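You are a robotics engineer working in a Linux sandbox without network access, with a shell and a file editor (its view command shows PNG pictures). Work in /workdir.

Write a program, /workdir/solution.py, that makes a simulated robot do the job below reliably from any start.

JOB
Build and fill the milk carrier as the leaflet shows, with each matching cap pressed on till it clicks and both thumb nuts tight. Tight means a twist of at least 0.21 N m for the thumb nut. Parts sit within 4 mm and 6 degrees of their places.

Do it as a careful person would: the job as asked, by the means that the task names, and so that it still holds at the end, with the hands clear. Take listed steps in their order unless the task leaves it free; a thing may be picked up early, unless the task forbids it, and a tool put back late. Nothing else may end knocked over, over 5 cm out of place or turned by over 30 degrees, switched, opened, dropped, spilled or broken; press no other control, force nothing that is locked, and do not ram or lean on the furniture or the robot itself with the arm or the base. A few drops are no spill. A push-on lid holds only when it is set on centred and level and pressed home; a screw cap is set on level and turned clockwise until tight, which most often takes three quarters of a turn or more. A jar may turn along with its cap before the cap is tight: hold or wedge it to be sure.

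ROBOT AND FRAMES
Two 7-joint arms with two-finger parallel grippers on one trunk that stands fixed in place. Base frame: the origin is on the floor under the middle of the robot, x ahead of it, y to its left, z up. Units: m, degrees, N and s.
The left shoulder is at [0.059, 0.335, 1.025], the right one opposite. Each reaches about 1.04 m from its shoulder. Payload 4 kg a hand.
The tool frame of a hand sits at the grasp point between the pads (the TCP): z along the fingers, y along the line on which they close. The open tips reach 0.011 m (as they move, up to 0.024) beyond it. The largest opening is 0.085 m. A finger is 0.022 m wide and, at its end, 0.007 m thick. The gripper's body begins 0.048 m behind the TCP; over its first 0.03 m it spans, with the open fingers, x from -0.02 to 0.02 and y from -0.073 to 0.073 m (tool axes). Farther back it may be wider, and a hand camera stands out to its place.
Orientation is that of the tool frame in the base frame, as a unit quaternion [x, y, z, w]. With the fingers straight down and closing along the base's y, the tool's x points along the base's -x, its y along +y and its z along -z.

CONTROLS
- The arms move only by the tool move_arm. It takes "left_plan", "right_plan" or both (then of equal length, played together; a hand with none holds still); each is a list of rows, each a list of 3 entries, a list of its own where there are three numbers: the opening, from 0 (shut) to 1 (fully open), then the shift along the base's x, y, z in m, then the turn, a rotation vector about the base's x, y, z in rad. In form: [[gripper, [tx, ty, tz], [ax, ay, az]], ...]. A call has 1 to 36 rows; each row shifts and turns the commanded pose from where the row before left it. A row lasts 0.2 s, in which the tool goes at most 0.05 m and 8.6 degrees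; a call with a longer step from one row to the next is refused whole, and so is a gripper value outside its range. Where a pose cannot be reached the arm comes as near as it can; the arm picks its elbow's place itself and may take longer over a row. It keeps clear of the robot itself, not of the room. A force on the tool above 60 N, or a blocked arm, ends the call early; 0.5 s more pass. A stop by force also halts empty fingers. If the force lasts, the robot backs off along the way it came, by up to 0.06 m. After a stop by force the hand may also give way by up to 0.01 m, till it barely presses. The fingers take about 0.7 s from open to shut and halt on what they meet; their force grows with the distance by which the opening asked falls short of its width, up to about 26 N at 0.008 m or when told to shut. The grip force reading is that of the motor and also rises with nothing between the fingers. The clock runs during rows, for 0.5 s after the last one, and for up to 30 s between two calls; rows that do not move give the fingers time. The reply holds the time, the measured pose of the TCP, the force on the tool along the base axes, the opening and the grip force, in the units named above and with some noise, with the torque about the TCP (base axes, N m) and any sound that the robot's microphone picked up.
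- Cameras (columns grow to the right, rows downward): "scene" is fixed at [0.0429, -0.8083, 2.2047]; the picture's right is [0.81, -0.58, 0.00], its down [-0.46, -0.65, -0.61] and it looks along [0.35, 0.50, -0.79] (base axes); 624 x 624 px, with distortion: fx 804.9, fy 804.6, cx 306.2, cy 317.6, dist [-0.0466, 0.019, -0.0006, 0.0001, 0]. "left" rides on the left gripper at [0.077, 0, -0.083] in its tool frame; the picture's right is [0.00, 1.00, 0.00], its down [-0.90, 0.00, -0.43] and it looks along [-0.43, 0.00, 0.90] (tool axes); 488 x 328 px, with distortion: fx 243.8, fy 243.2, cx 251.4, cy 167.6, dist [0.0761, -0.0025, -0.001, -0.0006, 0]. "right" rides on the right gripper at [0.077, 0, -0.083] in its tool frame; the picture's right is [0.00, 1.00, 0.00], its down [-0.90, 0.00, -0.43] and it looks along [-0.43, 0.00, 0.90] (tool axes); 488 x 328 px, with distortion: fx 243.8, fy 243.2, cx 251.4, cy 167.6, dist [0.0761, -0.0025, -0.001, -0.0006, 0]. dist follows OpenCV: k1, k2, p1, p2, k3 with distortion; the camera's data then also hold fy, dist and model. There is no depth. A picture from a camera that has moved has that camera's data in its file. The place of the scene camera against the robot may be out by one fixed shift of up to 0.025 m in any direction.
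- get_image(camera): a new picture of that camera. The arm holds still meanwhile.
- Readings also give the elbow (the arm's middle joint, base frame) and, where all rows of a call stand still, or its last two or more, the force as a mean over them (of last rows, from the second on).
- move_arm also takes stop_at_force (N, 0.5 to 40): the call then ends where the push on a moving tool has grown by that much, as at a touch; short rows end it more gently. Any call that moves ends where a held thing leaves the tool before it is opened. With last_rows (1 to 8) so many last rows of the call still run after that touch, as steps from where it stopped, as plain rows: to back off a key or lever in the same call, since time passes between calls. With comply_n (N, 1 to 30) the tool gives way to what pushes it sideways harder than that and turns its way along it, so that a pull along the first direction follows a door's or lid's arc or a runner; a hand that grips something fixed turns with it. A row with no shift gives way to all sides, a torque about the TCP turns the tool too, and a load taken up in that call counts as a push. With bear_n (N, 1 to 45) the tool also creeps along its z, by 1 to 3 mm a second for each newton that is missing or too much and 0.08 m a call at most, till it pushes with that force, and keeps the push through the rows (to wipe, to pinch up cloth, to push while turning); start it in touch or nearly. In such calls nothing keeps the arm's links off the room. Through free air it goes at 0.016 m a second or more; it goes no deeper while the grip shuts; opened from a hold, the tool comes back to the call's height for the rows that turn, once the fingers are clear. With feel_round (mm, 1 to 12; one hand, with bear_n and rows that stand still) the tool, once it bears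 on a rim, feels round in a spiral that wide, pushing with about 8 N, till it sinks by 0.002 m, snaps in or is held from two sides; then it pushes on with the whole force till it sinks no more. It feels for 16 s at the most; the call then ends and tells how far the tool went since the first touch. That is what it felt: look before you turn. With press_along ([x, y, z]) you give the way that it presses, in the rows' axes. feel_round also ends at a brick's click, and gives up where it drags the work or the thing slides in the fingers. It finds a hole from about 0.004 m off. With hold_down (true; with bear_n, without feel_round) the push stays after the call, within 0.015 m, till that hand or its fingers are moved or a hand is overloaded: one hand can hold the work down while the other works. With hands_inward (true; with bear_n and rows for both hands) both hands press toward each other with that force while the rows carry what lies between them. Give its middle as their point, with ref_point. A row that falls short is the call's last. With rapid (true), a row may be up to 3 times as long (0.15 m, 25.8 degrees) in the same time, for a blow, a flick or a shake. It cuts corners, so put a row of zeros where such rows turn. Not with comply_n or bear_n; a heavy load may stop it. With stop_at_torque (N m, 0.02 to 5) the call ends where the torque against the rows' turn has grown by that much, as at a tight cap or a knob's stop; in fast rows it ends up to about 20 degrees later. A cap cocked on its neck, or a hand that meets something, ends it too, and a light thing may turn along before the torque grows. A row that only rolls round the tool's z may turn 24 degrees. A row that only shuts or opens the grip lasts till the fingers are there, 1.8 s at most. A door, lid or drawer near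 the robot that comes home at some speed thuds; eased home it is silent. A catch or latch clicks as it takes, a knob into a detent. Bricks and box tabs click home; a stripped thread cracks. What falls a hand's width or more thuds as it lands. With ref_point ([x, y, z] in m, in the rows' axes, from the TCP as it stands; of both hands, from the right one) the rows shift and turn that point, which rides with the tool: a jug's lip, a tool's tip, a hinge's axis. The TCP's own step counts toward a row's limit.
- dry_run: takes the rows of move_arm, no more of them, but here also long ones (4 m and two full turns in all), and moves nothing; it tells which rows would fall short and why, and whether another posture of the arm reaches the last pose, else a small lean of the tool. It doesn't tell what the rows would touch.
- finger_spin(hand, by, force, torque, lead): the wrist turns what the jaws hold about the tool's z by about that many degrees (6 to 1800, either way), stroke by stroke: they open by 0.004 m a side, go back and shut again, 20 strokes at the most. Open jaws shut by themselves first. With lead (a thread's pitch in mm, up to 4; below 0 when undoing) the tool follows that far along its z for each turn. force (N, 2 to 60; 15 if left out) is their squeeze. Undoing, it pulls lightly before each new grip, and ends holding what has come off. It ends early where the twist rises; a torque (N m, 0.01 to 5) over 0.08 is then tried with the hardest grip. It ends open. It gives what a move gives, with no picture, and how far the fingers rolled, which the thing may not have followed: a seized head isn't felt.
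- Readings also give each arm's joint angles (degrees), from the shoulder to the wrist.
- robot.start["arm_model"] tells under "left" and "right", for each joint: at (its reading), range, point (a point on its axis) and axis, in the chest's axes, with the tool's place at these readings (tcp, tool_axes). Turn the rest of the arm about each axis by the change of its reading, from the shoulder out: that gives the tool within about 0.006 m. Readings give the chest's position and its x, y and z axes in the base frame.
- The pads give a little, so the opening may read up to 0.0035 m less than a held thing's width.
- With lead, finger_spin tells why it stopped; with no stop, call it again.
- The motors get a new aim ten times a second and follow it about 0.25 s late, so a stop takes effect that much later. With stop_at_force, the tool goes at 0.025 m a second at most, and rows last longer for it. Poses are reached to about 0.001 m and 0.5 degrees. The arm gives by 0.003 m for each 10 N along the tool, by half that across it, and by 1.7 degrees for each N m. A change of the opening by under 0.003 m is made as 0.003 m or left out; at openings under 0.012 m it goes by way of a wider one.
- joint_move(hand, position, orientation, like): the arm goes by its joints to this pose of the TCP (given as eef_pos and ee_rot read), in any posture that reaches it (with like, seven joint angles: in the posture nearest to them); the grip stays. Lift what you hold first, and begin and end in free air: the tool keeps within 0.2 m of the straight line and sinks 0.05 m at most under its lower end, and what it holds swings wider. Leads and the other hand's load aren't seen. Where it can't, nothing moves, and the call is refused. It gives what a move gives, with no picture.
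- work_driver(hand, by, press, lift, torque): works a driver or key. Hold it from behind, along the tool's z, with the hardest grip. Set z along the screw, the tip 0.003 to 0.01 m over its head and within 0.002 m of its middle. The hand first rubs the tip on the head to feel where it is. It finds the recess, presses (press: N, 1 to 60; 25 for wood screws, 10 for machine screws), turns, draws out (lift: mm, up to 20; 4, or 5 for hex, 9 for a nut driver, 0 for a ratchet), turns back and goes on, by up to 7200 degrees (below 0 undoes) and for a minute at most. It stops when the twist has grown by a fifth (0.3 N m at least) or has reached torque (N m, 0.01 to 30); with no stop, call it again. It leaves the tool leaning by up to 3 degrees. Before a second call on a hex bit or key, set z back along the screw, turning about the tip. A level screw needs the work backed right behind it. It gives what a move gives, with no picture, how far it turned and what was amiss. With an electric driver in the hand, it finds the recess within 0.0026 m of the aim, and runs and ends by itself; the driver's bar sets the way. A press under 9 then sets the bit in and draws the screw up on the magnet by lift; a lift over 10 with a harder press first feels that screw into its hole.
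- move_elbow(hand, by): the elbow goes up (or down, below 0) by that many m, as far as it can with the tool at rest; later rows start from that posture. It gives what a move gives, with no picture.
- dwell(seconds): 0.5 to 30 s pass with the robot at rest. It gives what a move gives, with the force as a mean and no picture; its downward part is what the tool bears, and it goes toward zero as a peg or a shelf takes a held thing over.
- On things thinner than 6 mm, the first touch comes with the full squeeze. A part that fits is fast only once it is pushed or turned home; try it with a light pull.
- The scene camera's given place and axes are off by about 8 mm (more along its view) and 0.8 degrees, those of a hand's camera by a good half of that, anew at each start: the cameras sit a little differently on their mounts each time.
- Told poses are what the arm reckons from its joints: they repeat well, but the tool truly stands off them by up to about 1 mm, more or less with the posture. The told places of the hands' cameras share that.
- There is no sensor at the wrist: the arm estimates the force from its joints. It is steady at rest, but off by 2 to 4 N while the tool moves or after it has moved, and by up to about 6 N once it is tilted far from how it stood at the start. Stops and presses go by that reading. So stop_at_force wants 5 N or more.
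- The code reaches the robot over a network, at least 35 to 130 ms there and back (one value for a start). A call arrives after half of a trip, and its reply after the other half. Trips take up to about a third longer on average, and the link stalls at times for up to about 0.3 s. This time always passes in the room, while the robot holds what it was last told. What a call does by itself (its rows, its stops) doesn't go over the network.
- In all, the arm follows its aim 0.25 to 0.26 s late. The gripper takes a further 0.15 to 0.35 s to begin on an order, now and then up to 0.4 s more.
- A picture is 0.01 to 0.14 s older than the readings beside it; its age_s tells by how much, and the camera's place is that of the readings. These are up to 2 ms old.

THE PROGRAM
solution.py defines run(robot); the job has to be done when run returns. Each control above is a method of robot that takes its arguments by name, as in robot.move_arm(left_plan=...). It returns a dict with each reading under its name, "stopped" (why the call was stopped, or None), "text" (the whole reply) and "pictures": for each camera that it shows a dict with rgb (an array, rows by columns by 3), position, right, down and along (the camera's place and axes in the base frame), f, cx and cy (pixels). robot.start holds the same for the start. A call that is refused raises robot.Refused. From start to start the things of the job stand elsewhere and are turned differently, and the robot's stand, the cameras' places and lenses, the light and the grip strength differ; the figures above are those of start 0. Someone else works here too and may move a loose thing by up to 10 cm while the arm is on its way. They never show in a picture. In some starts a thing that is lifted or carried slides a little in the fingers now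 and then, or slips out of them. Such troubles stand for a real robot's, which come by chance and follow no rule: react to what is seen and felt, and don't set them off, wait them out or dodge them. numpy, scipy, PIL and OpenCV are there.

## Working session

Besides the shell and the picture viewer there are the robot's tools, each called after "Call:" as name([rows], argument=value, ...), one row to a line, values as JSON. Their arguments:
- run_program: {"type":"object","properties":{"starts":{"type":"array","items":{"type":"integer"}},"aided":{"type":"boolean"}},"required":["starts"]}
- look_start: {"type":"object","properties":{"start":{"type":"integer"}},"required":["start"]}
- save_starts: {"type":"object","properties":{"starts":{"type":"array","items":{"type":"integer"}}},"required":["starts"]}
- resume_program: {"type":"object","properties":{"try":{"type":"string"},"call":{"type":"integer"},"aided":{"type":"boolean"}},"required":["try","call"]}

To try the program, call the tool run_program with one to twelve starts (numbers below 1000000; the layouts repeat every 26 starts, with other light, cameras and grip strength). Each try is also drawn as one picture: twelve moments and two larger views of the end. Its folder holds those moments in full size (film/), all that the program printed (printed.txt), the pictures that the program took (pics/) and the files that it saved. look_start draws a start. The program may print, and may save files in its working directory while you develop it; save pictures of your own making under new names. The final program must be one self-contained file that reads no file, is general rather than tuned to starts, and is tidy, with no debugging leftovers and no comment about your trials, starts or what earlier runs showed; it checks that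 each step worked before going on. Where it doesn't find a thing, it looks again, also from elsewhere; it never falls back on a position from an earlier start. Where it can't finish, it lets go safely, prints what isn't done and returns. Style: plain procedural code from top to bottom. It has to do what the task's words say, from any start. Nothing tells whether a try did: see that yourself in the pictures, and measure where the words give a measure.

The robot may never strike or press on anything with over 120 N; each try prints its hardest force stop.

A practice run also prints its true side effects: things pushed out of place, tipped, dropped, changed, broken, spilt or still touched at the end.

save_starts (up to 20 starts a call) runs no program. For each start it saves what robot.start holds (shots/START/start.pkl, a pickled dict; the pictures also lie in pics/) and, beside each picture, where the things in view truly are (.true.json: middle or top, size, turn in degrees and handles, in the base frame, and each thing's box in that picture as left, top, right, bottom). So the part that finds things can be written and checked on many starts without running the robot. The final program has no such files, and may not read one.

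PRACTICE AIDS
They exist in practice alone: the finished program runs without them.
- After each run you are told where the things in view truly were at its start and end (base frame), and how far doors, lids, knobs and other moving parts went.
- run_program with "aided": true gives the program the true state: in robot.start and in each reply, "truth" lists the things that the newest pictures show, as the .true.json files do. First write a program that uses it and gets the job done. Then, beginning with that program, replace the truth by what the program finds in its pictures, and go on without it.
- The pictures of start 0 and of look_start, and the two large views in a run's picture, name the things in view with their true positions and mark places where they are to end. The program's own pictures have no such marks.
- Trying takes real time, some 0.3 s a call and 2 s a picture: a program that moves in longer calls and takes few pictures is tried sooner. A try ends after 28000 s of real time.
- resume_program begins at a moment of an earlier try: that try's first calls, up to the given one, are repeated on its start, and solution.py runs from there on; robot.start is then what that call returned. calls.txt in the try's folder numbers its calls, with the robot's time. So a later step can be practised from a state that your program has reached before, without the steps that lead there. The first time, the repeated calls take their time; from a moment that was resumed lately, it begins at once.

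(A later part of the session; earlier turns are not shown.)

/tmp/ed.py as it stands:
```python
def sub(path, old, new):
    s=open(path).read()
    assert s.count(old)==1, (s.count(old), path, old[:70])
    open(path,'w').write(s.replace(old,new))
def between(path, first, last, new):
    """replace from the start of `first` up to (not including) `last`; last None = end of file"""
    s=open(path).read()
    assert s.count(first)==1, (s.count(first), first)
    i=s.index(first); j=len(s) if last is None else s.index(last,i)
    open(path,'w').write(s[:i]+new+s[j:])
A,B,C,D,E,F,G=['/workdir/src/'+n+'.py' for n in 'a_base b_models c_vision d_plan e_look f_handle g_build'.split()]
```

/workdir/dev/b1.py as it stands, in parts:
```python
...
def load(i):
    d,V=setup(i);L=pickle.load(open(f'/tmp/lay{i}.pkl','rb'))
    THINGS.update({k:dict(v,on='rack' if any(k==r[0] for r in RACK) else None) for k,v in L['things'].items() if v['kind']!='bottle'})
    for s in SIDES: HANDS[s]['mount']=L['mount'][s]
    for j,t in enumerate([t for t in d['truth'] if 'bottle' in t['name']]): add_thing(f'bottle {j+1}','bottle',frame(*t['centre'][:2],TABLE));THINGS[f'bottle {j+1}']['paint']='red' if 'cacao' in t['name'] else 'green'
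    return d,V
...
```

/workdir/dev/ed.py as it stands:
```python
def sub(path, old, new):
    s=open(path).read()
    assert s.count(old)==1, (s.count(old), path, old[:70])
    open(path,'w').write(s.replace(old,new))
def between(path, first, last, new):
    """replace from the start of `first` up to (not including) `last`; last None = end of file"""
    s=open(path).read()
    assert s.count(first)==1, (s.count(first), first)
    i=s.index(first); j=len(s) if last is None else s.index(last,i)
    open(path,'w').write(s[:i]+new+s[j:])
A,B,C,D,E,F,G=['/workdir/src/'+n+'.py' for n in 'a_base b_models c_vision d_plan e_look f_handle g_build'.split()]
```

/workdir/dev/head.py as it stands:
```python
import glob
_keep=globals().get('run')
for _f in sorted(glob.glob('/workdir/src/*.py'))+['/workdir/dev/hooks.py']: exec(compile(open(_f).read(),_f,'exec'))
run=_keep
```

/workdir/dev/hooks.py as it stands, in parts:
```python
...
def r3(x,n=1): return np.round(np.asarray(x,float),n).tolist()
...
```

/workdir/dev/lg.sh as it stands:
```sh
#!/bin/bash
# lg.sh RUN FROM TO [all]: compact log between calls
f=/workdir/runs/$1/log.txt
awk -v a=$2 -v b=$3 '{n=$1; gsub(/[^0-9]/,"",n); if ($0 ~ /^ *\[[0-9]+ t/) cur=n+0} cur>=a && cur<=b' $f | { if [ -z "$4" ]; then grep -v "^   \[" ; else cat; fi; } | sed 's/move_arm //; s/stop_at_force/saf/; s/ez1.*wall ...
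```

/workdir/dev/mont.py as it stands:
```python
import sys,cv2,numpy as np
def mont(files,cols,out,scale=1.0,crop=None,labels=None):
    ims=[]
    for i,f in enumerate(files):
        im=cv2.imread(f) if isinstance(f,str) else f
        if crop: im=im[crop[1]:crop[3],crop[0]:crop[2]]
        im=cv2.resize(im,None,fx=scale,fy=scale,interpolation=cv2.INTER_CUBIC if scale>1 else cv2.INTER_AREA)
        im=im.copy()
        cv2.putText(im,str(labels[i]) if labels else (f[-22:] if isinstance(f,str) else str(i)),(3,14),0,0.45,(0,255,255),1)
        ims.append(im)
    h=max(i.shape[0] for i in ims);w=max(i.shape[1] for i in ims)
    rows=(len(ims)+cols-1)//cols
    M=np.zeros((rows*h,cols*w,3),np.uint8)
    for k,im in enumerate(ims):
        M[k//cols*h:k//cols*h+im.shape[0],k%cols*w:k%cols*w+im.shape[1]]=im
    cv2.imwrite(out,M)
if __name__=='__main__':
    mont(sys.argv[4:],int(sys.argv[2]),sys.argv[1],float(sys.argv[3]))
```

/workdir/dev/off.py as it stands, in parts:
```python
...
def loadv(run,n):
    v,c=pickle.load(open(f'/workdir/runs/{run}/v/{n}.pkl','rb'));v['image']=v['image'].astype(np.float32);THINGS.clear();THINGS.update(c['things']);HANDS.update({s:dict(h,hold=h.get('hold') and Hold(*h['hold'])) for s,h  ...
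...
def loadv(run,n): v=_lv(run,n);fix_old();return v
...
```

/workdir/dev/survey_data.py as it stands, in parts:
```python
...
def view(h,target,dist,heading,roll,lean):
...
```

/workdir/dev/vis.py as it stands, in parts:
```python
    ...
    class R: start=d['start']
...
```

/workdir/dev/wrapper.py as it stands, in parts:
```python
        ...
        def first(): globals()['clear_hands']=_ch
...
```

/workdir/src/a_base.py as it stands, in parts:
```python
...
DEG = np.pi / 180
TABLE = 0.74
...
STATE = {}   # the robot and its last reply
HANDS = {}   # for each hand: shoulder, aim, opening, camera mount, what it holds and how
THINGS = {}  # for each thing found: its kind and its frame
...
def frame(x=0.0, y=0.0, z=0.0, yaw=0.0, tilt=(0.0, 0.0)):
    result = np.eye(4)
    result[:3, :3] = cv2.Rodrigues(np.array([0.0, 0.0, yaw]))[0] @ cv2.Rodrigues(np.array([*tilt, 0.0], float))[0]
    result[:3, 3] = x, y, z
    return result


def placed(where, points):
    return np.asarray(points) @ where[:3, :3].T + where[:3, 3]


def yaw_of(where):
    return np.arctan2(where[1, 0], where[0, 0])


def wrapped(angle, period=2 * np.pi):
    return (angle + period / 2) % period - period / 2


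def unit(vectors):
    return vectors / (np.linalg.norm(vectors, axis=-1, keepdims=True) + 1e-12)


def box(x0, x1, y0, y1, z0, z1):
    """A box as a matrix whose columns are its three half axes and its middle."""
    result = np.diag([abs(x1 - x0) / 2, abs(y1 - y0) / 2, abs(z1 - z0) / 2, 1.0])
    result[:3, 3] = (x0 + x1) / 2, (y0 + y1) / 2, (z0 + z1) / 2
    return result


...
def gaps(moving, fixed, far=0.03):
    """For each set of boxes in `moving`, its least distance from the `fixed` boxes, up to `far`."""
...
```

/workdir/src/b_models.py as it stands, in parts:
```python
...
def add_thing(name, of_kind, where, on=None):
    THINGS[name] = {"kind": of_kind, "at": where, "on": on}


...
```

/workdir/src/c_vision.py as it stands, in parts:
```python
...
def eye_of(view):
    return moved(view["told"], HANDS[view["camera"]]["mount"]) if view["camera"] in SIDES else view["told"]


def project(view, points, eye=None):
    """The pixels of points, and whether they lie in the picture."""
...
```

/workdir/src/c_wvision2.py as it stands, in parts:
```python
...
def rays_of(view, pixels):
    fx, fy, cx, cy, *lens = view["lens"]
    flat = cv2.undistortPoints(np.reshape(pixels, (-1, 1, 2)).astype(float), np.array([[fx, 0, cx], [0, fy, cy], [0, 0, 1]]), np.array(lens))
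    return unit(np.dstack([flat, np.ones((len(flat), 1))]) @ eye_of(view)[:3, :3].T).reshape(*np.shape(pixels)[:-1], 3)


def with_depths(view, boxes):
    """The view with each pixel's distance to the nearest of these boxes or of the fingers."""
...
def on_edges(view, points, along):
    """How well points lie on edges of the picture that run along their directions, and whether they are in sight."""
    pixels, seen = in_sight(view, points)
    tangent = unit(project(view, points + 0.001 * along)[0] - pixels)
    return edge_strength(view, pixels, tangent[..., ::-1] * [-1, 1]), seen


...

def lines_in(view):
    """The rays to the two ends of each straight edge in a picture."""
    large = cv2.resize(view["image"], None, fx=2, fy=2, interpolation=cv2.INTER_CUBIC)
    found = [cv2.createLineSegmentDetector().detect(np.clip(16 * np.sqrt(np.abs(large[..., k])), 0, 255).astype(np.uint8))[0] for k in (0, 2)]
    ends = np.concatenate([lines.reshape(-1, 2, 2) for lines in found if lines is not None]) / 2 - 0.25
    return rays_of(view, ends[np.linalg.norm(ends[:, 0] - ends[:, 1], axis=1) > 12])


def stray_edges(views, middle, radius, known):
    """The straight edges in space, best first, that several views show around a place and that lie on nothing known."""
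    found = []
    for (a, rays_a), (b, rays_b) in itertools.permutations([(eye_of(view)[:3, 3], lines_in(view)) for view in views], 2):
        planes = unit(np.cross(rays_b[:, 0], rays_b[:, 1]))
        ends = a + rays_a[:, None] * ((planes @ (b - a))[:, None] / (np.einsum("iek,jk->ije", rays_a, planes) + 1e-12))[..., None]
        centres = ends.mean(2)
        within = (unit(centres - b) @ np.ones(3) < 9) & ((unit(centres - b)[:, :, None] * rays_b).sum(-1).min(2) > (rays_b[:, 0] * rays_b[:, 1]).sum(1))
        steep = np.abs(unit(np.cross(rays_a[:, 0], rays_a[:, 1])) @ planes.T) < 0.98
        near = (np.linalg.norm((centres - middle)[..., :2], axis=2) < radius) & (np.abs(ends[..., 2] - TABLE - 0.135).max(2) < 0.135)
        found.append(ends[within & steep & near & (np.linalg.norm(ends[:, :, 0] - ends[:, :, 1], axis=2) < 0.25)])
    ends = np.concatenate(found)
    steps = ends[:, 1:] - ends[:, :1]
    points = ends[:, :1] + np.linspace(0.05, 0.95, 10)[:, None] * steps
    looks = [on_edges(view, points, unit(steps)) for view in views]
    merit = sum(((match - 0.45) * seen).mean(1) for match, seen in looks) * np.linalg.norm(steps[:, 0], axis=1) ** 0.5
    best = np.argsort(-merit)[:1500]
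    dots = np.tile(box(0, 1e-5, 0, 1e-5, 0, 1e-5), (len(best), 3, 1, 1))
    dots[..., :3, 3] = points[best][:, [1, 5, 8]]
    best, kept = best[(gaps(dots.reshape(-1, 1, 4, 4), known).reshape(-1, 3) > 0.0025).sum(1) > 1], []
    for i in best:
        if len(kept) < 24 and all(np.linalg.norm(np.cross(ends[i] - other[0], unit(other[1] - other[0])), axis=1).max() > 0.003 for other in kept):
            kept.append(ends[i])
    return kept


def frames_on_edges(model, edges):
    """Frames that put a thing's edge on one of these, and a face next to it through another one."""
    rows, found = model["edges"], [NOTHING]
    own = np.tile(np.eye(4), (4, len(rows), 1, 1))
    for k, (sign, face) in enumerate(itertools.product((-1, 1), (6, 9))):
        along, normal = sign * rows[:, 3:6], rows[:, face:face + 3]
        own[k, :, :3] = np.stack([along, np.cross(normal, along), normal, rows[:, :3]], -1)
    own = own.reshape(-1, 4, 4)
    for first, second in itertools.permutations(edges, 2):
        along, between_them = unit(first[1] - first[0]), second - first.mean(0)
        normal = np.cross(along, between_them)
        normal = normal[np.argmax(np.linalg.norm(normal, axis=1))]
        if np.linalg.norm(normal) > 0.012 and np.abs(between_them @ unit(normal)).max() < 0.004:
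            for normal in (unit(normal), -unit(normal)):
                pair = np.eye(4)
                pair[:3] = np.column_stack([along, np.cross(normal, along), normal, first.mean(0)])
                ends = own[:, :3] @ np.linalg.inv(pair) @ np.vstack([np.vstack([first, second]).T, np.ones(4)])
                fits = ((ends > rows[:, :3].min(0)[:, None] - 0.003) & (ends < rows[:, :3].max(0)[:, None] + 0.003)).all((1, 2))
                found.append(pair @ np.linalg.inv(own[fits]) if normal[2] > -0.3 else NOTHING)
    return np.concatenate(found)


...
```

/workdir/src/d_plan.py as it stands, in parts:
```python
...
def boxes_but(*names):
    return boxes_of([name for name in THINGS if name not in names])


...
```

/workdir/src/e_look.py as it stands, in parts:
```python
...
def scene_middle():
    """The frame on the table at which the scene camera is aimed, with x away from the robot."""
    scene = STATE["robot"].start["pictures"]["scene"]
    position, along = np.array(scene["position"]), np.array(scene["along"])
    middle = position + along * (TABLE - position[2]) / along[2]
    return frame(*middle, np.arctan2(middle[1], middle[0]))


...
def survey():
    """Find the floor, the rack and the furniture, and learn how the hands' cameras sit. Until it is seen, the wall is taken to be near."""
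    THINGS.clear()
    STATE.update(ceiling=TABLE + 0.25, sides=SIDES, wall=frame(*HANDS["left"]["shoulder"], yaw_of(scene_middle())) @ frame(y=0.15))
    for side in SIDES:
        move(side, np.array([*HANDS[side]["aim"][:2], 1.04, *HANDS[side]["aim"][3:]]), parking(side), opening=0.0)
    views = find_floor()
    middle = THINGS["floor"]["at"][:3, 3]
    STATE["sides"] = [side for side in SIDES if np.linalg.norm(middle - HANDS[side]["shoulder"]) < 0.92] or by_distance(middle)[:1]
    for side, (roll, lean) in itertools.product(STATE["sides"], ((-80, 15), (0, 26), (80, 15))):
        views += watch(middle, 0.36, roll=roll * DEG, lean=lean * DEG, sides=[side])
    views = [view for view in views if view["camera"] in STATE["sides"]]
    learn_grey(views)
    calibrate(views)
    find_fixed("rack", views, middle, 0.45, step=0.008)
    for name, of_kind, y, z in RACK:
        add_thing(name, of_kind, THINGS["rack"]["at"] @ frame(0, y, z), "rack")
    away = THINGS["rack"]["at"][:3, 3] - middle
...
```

```bash
cd /workdir; dev/lg.sh 032_start15 0 32 a | cut -c1-150 | tail -22; grep -h " SET " runs/032_start*/log.txt | grep -v ASIDE | head -2 | cut -c1-600; ls runs/032_start0
```

```text
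   [11 t20] left 3 {} pos[477.8,579.2,1030.2] F[2.7,-0.7,-1.6] op0 j[-31,11,4,101,-7,47,20] ez1.44   
   [12 t21] left 3 {} pos[468.5,591.9,1032.7] F[1.4,-1.9,-0.6] op0 j[-27,8,7,106,-3,40,3] ez1.44   
   [14 t23] left 3 {} pos[456.8,613.3,1028.3] F[-0.4,-0.8,-1.5] op0 j[-23,13,12,99,2,49,-20] ez1.44   
   [15 t24] left 3 {} pos[446,634,1025.1] F[0.4,-1.3,-1.6] op0 j[-24,17,17,93,-2,57,-36] ez1.43   
   [16 t25] left 3 {} pos[434.1,655.5,1020.9] F[-0.1,-0.1,-1.3] op0 j[-26,20,21,89,-8,63,-50] ez1.42   
   [17 t26] left 3 {} pos[426.5,669.1,1018.7] F[1,0.5,0.1] op0 j[-28,21,24,88,-12,64,-58] ez1.42   
[18 t26 p4] mounts [[-1.5,0,7.4,-9.1,-2.6,-2.4],[0,0,0,0,0,0]]
[18 t26 p4] search rack 1 [[465,622]] 4.0s
   [19 t33] left 3 {} pos[403,649.5,1047] F[1.6,-0.6,-0.5] op0 j[-29,18,20,86,-7,71,-43] ez1.42   
   [20 t34] left 3 {} pos[378.6,629.6,1073.6] F[0.5,-0.9,-1.1] op0 j[-28,14,18,86,-1,75,-28] ez1.43   
   [21 t35] left 1 {} pos[379.5,629.5,1073.6] F[0.2,-0.1,-0.7] op0 j[-28,14,18,86,-1,75,-28] ez1.43   
   [23 t36] left 3 {} pos[267.9,678.3,1069] F[1.1,0.9,-0.9] op0 j[-40,11,23,91,-4,76,-10] ez1.44   
   [24 t37] left 2 {} pos[194.3,710.9,1066.9] F[1.1,0.2,-1.3] op0 j[-49,12,27,90,-6,77,4] ez1.44   
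   [25 t38] left 2 {} pos[167.4,722.3,1062.3] F[17.7,-14.4,-6.7] op0 j[-50,12,28,91,-2,75,7] ez1.44   
   [26 t39] left 2 {} pos[167.2,720.4,1077.8] F[18.1,-15.6,-14.4] op0 j[-50,12,28,88,-2,79,7] ez1.44   
   [27 t40] left 2 {} pos[171.6,727.8,1074.7] F[28.9,-23.3,7.2] op0 j[-50,11,28,90,-3,75,7] ez1.44   
   [28 t41] left 3 {} pos[169.7,722.1,1077.6] F[30.7,-38.1,-22] op0 j[-50,12,28,89,-3,78,8] ez1.44   
   [29 t42] left 2 {} pos[171.5,724.7,1078.7] F[0.7,-0.5,-1.3] op9.9 j[-47,11,28,90,0,76,5] ez1.44  stopped in row 2 
   [30 t43] left 3 {} pos[176.9,728.4,1094.7] F[5.7,-10.7,-9.5] op0 j[-50,12,29,86,-4,80,8] ez1.44   {'stops so far': '1,the hardest at 79 N'}
[30 t43 p5] TROUBLE the left arm was held up: stopped in row 2 
[30 t43 p5] CHECKPOINT 30 trouble
[31 t44 p5] CHECKPOINT 31 failed
[252 t460 p62] SET short divider 2 56 61 [698.4, 179.8, 878.1] rot[0.0, 0.1, -0.2] {'name': 'short divider', 'centre': [0.717, 0.175, 0.762], 'size': [0.006, 0.128, 0.06], 'yaw': -92.0, 'tilt': 47, 'foot_top_z': [0.739, 0.785]}
[279 t503 p71] SET nut 2 65 70 [529.4, -296.9, 797.1] rot[-0.1, 0.2, -29.7] {'name': 'thumb nut', 'centre': [0.566, -0.356, 0.748], 'size': [0.028, 0.028, 0.016], 'yaw': -159.0, 'tilt': 180, 'foot_top_z': [0.74, 0.756]}
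calls.txt
ck
film
film.png
log.txt
pics
printed.txt
set56.pkl
set65.pkl
set74.pkl
solution.py
v
```

```bash
cd /workdir && cat > dev/sets.py <<'EOF'
import sys,glob;ARG=sys.argv[1:];exec(open('/workdir/dev/off.py').read())
def all_sets(pattern='03[2-9]*'):
    out=[]
    for d in sorted(glob.glob('/workdir/runs/'+pattern),key=lambda s:(s.split('_start')[0],int(s.split('start')[1]))):
        for f in sorted(glob.glob(d+'/set*.pkl'),key=lambda s:int(s.split('set')[-1][:-4])): out.append((os.path.basename(d),*pickle.load(open(f,'rb'))))
    return out
SETS=all_sets()
if __name__=='__main__':
    ims=[];labels=[]
    for i,(run,name,n0,n1,at,t) in enumerate(SETS):
        v=loadv(run,min(n0+int(ARG[0]),n1));c=project(v,np.array(t['centre'] if t and t['centre'][2]>.7 else [*at[:2,3],TABLE]))[0];r=85 if THINGS[name]['kind'] not in('cap','nut') else 70
        im=cv2.copyMakeBorder(np.clip(v['image'][:,:,::-1]*1.3,0,255).astype(np.uint8),r,r,r,r,0);x,y=np.clip(c,0,[487,327]).astype(int)
        ims.append(cv2.resize(im[y:y+2*r,x:x+2*r],(200,200),interpolation=cv2.INTER_CUBIC));labels.append(f"{i} {name} s{run.split('start')[1]}")
    mont(ims,7,'/tmp/m.png',1,labels=labels)
EOF
python3 dev/sets.py 3
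```

```text
(no output)
```

View /tmp/m.png

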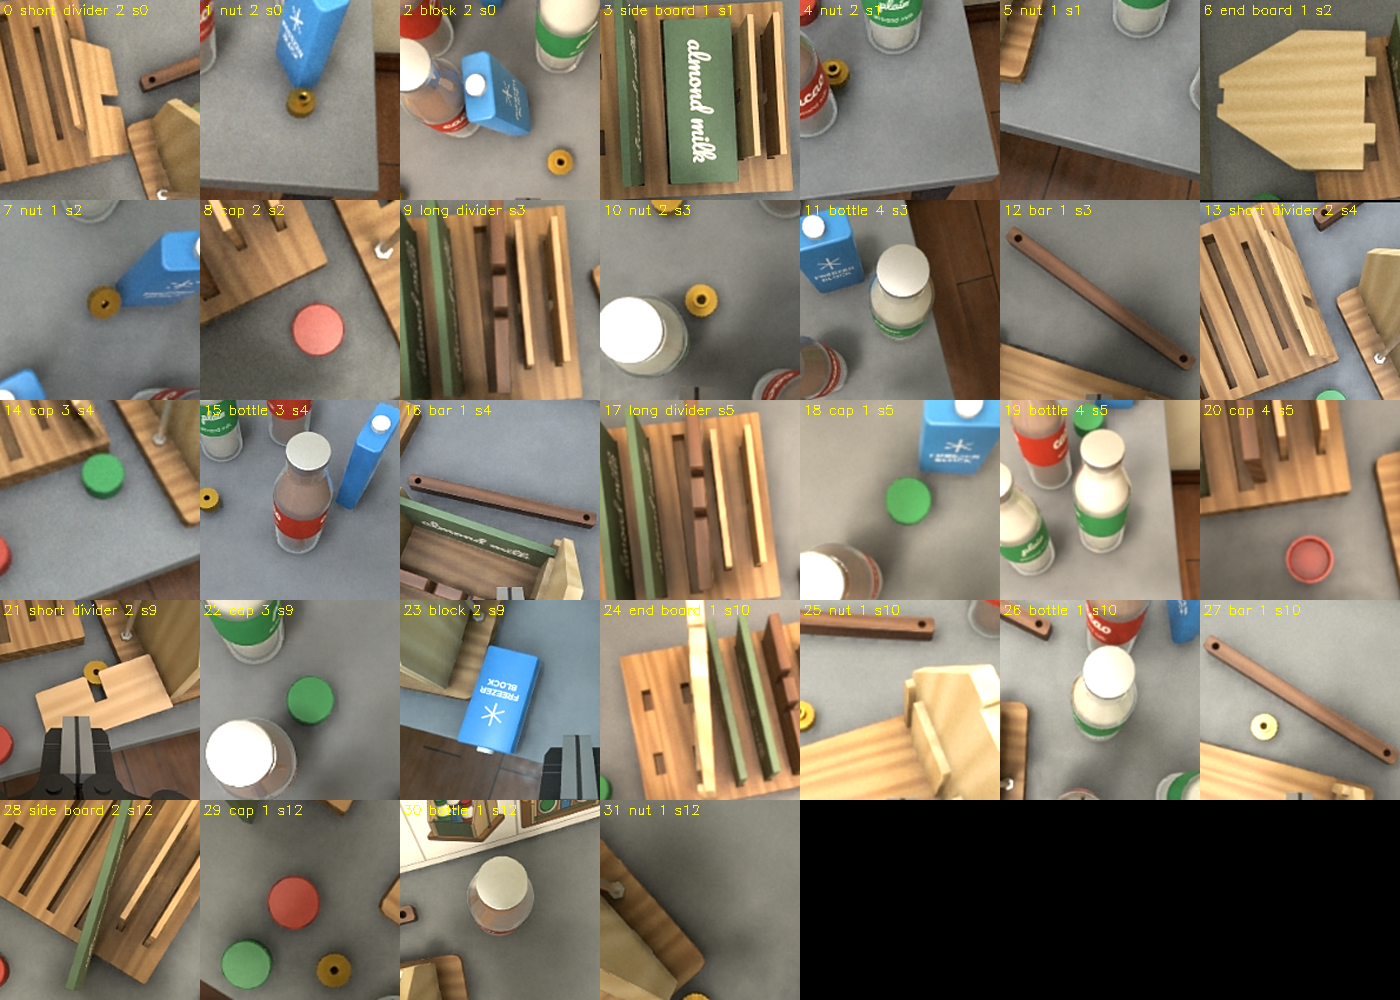

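```bash
cd /workdir && cat dev/b1.py; cat > /tmp/t.py <<'EOF'
import sys;ARGS=[];__name__='x'
exec(open('/workdir/dev/b1.py').read())
for i in range(26):
    d,V=load(i);T=np.linalg.inv(THINGS['table']['at']);R=THINGS['rack']['at'];m=THINGS['floor']['at'][:3,3];away=R[:3,3]-m
    print(i,'wall-rack',round(-(T@R)[1,3],2),'wall-floor',round(-placed(T,m)[1],2),'wall-sh',round(-placed(T,HANDS['left']['shoulder'])[1],2),'yaw rack/ahead/scene - table',r3(wrapped(np.array([yaw_of(R),np.arctan2(-away[0],away[1]),yaw_of(scene_middle())])-yaw_of(THINGS['table']['at']))/DEG,0), r3(placed(T,[.167,.722,1.06]),2) if i==15 else '')
EOF
python3 /tmp/t.py
```

```text
exec(open('/workdir/dev/vis.py').read())
def load(i):
    d,V=setup(i);L=pickle.load(open(f'/tmp/lay{i}.pkl','rb'))
    THINGS.update({k:dict(v,on='rack' if any(k==r[0] for r in RACK) else None) for k,v in L['things'].items() if v['kind']!='bottle'})
    for s in SIDES: HANDS[s]['mount']=L['mount'][s]
    for j,t in enumerate([t for t in d['truth'] if 'bottle' in t['name']]): add_thing(f'bottle {j+1}','bottle',frame(*t['centre'][:2],TABLE));THINGS[f'bottle {j+1}']['paint']='red' if 'cacao' in t['name'] else 'green'
    return d,V
if __name__=='__main__':
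    d,V=load(int(sys.argv[1]));S=[v for v in V if v['tag']=='survey']
    v=S[-1]
    mont([overlay(v,z=3),cv2.resize(cmap(v),None,fx=1.5,fy=1.5,interpolation=cv2.INTER_NEAREST)],1,'/tmp/m.png',1)Traceback (most recent call last):
  File "/tmp/t.py", line 5, in <module>
    print(i,'wall-rack',round(-(T@R)[1,3],2),'wall-floor',round(-placed(T,m)[1],2),'wall-sh',round(-placed(T,HANDS['left']['shoulder'])[1],2),'yaw rack/ahead/scene - table',r3(wrapped(np.array([yaw_of(R),np.arctan2(-away[0],away[1]),yaw_of(scene_middle())])-yaw_of(THINGS['table']['at']))/DEG,0), r3(placed(T,[.167,.722,1.06]),2) if i==15 else '')
                                                                                                                                                                             ^^
NameError: name 'r3' is not defined
```

```bash
cd /workdir && sed -i '2a r3=lambda x,n=1:np.round(np.asarray(x,float),n).tolist()' /tmp/t.py; sed -i "s/,yaw_of(scene_middle())//" /tmp/t.py; python3 /tmp/t.py 2>&1 | sed 's/yaw rack.*table//' | paste - - | cut -c1-170
```

```text
0 wall-rack 0.32 wall-floor 0.56 wall-sh 0.25  [-1.0, -12.0] 	1 wall-rack 0.3 wall-floor 0.54 wall-sh 0.2  [-5.0, -9.0] 
2 wall-rack 0.31 wall-floor 0.56 wall-sh 0.15  [2.0, 2.0] 	3 wall-rack 0.32 wall-floor 0.59 wall-sh 0.16  [-12.0, 10.0] 
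4 wall-rack 0.35 wall-floor 0.58 wall-sh 0.22  [0.0, -2.0] 	5 wall-rack 0.3 wall-floor 0.56 wall-sh 0.27  [1.0, -12.0] 
6 wall-rack 0.33 wall-floor 0.57 wall-sh 0.21  [1.0, 4.0] 	7 wall-rack 0.29 wall-floor 0.56 wall-sh 0.15  [-9.0, -5.0] 
8 wall-rack 0.32 wall-floor 0.56 wall-sh 0.15  [-3.0, -3.0] 	9 wall-rack 0.31 wall-floor 0.59 wall-sh 0.25  [0.0, -4.0] 
10 wall-rack 0.32 wall-floor 0.56 wall-sh 0.15  [4.0, -8.0] 	11 wall-rack 0.31 wall-floor 0.55 wall-sh 0.25  [-6.0, -13.0] 
12 wall-rack 0.3 wall-floor 0.58 wall-sh 0.17  [4.0, -10.0] 	13 wall-rack 0.31 wall-floor 0.56 wall-sh 0.15  [-9.0, -5.0] 
14 wall-rack 0.32 wall-floor 0.57 wall-sh 0.15  [-9.0, -12.0] 	15 wall-rack 0.32 wall-floor 0.56 wall-sh 0.24  [1.0, -5.0] [0.09, -0.04, 0.32]
16 wall-rack 0.32 wall-floor 0.56 wall-sh 0.14  [-2.0, -9.0] 	17 wall-rack 0.32 wall-floor 0.57 wall-sh 0.3  [3.0, -2.0] 
18 wall-rack 0.29 wall-floor 0.58 wall-sh 0.15  [8.0, -11.0] 	19 wall-rack 0.33 wall-floor 0.58 wall-sh 0.15  [0.0, -6.0] 
20 wall-rack 0.32 wall-floor 0.56 wall-sh 0.25  [-3.0, -3.0] 	21 wall-rack 0.31 wall-floor 0.58 wall-sh 0.35  [-2.0, -3.0] 
22 wall-rack 0.32 wall-floor 0.57 wall-sh 0.15  [0.0, 0.0] 	23 wall-rack 0.32 wall-floor 0.58 wall-sh 0.15  [-1.0, -3.0] 
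24 wall-rack 0.33 wall-floor 0.58 wall-sh 0.26  [-0.0, -0.0] 	25 wall-rack 0.32 wall-floor 0.56 wall-sh 0.16  [-0.0, -2.0] 
```

```bash
cd /workdir && cat > /tmp/e.py <<'EOF'
exec(open('/workdir/dev/ed.py').read())
H='/workdir/src/c_wvision2.py'
sub(E,'''    middle = THINGS["floor"]["at"][:3, 3]
    STATE["sides"] =''','''    middle = THINGS["floor"]["at"][:3, 3]
    add_thing("table", "table", frame(*middle[:2], TABLE, yaw_of(STATE["wall"])) @ frame(-0.2, 0.5))
    STATE["sides"] =''')
between(H,'def lines_in(view):','def frames_on_edges','''def lines_in(view):
    """The rays to the two ends of each straight edge in a picture, other than those of the fingers."""
    large = cv2.resize(view["image"], None, fx=2, fy=2, interpolation=cv2.INTER_CUBIC)
    found = [cv2.createLineSegmentDetector().detect(np.clip(16 * np.sqrt(np.abs(large[..., k])), 0, 255).astype(np.uint8))[0] for k in (0, 2)]
    ends = np.concatenate([np.zeros((0, 2, 2))] + [lines.reshape(-1, 2, 2) for lines in found if lines is not None]) / 2 - 0.25
    u, v = (ends.mean(1) / 2).astype(int).T
    return rays_of(view, ends[(np.linalg.norm(ends[:, 0] - ends[:, 1], axis=1) > 10) & (view["depths"][v, u] > 0.135)])


def spans(rays, sights):
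    """Whether each sight runs between the two rays that go with it."""
    return (sights[..., None, :] * rays).sum(-1).min(-1) > (rays[..., 0, :] * rays[..., 1, :]).sum(-1)


def stray_edges(views, middle, radius, known):
    """The straight edges in space that several views show around a place and that lie on nothing known, best first.

    Any two lines from two views may make an edge; the best edges use up the lines that show them.
    """
    lines = [lines_in(view) for view in views]
    rays, eyes = np.concatenate(lines), np.repeat([eye_of(view)[:3, 3] for view in views], list(map(len, lines)), axis=0)
    planes, pairs, ends = unit(np.cross(rays[:, 0], rays[:, 1])), [], []
    for i in range(len(rays)):
        reaches = (planes * (eyes - eyes[i])).sum(1)[:, None] / (planes @ rays[i].T + 1e-12)
        edges = eyes[i] + reaches[..., None] * rays[i]
        good = (np.abs(planes @ planes[i]) < 0.985) & (reaches.min(1) > 0.05) & spans(rays, unit(edges.mean(1) - eyes))
        good &= (np.linalg.norm(edges - middle, axis=2).max(1) < radius + 0.1) & (edges[..., 2].min(1) > TABLE - 0.004)
        pairs += [(i, j) for j in np.flatnonzero(good)]
        ends.extend(edges[good])
    pairs, ends = np.reshape(pairs, (-1, 2)).astype(int), np.reshape(ends, (-1, 2, 3))
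    steps = ends[:, 1:] - ends[:, :1]
    points = ends[:, :1] + np.linspace(0.05, 0.95, 9)[:, None] * steps
    looks = (on_edges(view, points, unit(steps)) for view in views)
    merit = (sum(((match - 0.3) * seen).mean(1) for match, seen in looks) - 0.8) * np.linalg.norm(steps[:, 0], axis=1) ** 0.5
    order, kept = np.argsort(-merit)[:np.sum(merit > 0)], []
    while len(order) and len(kept) < 40:
        sights = unit(ends[order[0]] - eyes[:, None])
        in_plane = np.abs(rays @ unit(np.cross(sights[:, 0], sights[:, 1]))[..., None]).max((1, 2)) < 0.005
        used = in_plane & spans(sights, unit(rays.sum(1)))
        dots = np.array([[frame(*point) @ box(0, 1e-5, 0, 1e-5, 0, 1e-5)] for point in points[order[0], 1::3]])
        if np.median(gaps(dots, known)) > 0.003:
            kept.append(ends[order[0]])
        order = order[1:][~used[pairs[order[1:]]].any(1)]
    return kept


''')
EOF
python3 /tmp/e.py; cat > dev/fe.py <<'EOF'
__name__='x';exec(open('/workdir/dev/sets.py').read())
OLD=[('025_start78','long divider',42,47),('029_start79','end board 1',74,78),('029_start79','side board 1',66,70),('029_start79','short divider 1',57,61),
 ('029_start79','nut 1',39,43),('029_start79','block 1',48,52),('029_start79','bottle 2',82,86),('027_start79','cap 1',39,43),('027_start79','cap 2',48,52)]
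def setup(i):
    if i>=90: run,name,n0,n1=OLD[i-90];t=None;ns=[42,43,44,47] if i==90 else range(n0,n1+1)
    else: run,name,n0,n1,at,t=SETS[i];ns=range(n0,n1+1)
    V=[loadv(run,n) for n in ns];loadv(run,ns[0]);return V,name,t
if sys.argv[0].endswith('fe.py'):
  ims=[]
  for i in map(int,ARG):
    V,name,t=setup(i);known=boxes_but(name);mid=np.array([*THINGS[name]['at'][:2,3],TABLE+.03]);t0=time.process_time()
    V=[with_depths(v,known) for v in V];E=stray_edges(V,mid,0.15,known);print(i,name,len(E),'%.0fs'%(time.process_time()-t0))
    for v in V[3:4]:
        im=cv2.resize(np.clip(v['image'][:230,70:420,::-1]*1.2,0,255).astype(np.uint8),None,fx=1.3,fy=1.3)
        for k,e in enumerate(E):
            p=((project(v,e)[0]-[70,0]+.5)*1.3-.5).round().astype(int);cv2.line(im,tuple(p[0].tolist()),tuple(p[1].tolist()),(0,255,0) if k<12 else (255,255,0) if k<24 else (255,0,255),1)
        ims.append(im)
  mont(ims,3,'/tmp/m.png',1)
EOF
export OMP_NUM_THREADS=1; python3 dev/fe.py 0 3 6 9 13 17 21 24 28 90 91 93
```

```text
0 short divider 2 40 11s
3 side board 1 40 11s
6 end board 1 40 9s
9 long divider 40 10s
13 short divider 2 40 13s
17 long divider 40 10s
21 short divider 2 40 14s
24 end board 1 40 8s
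28 side board 2 40 11s
90 long divider 40 7s
91 end board 1 40 7s
93 short divider 1 40 8s
```

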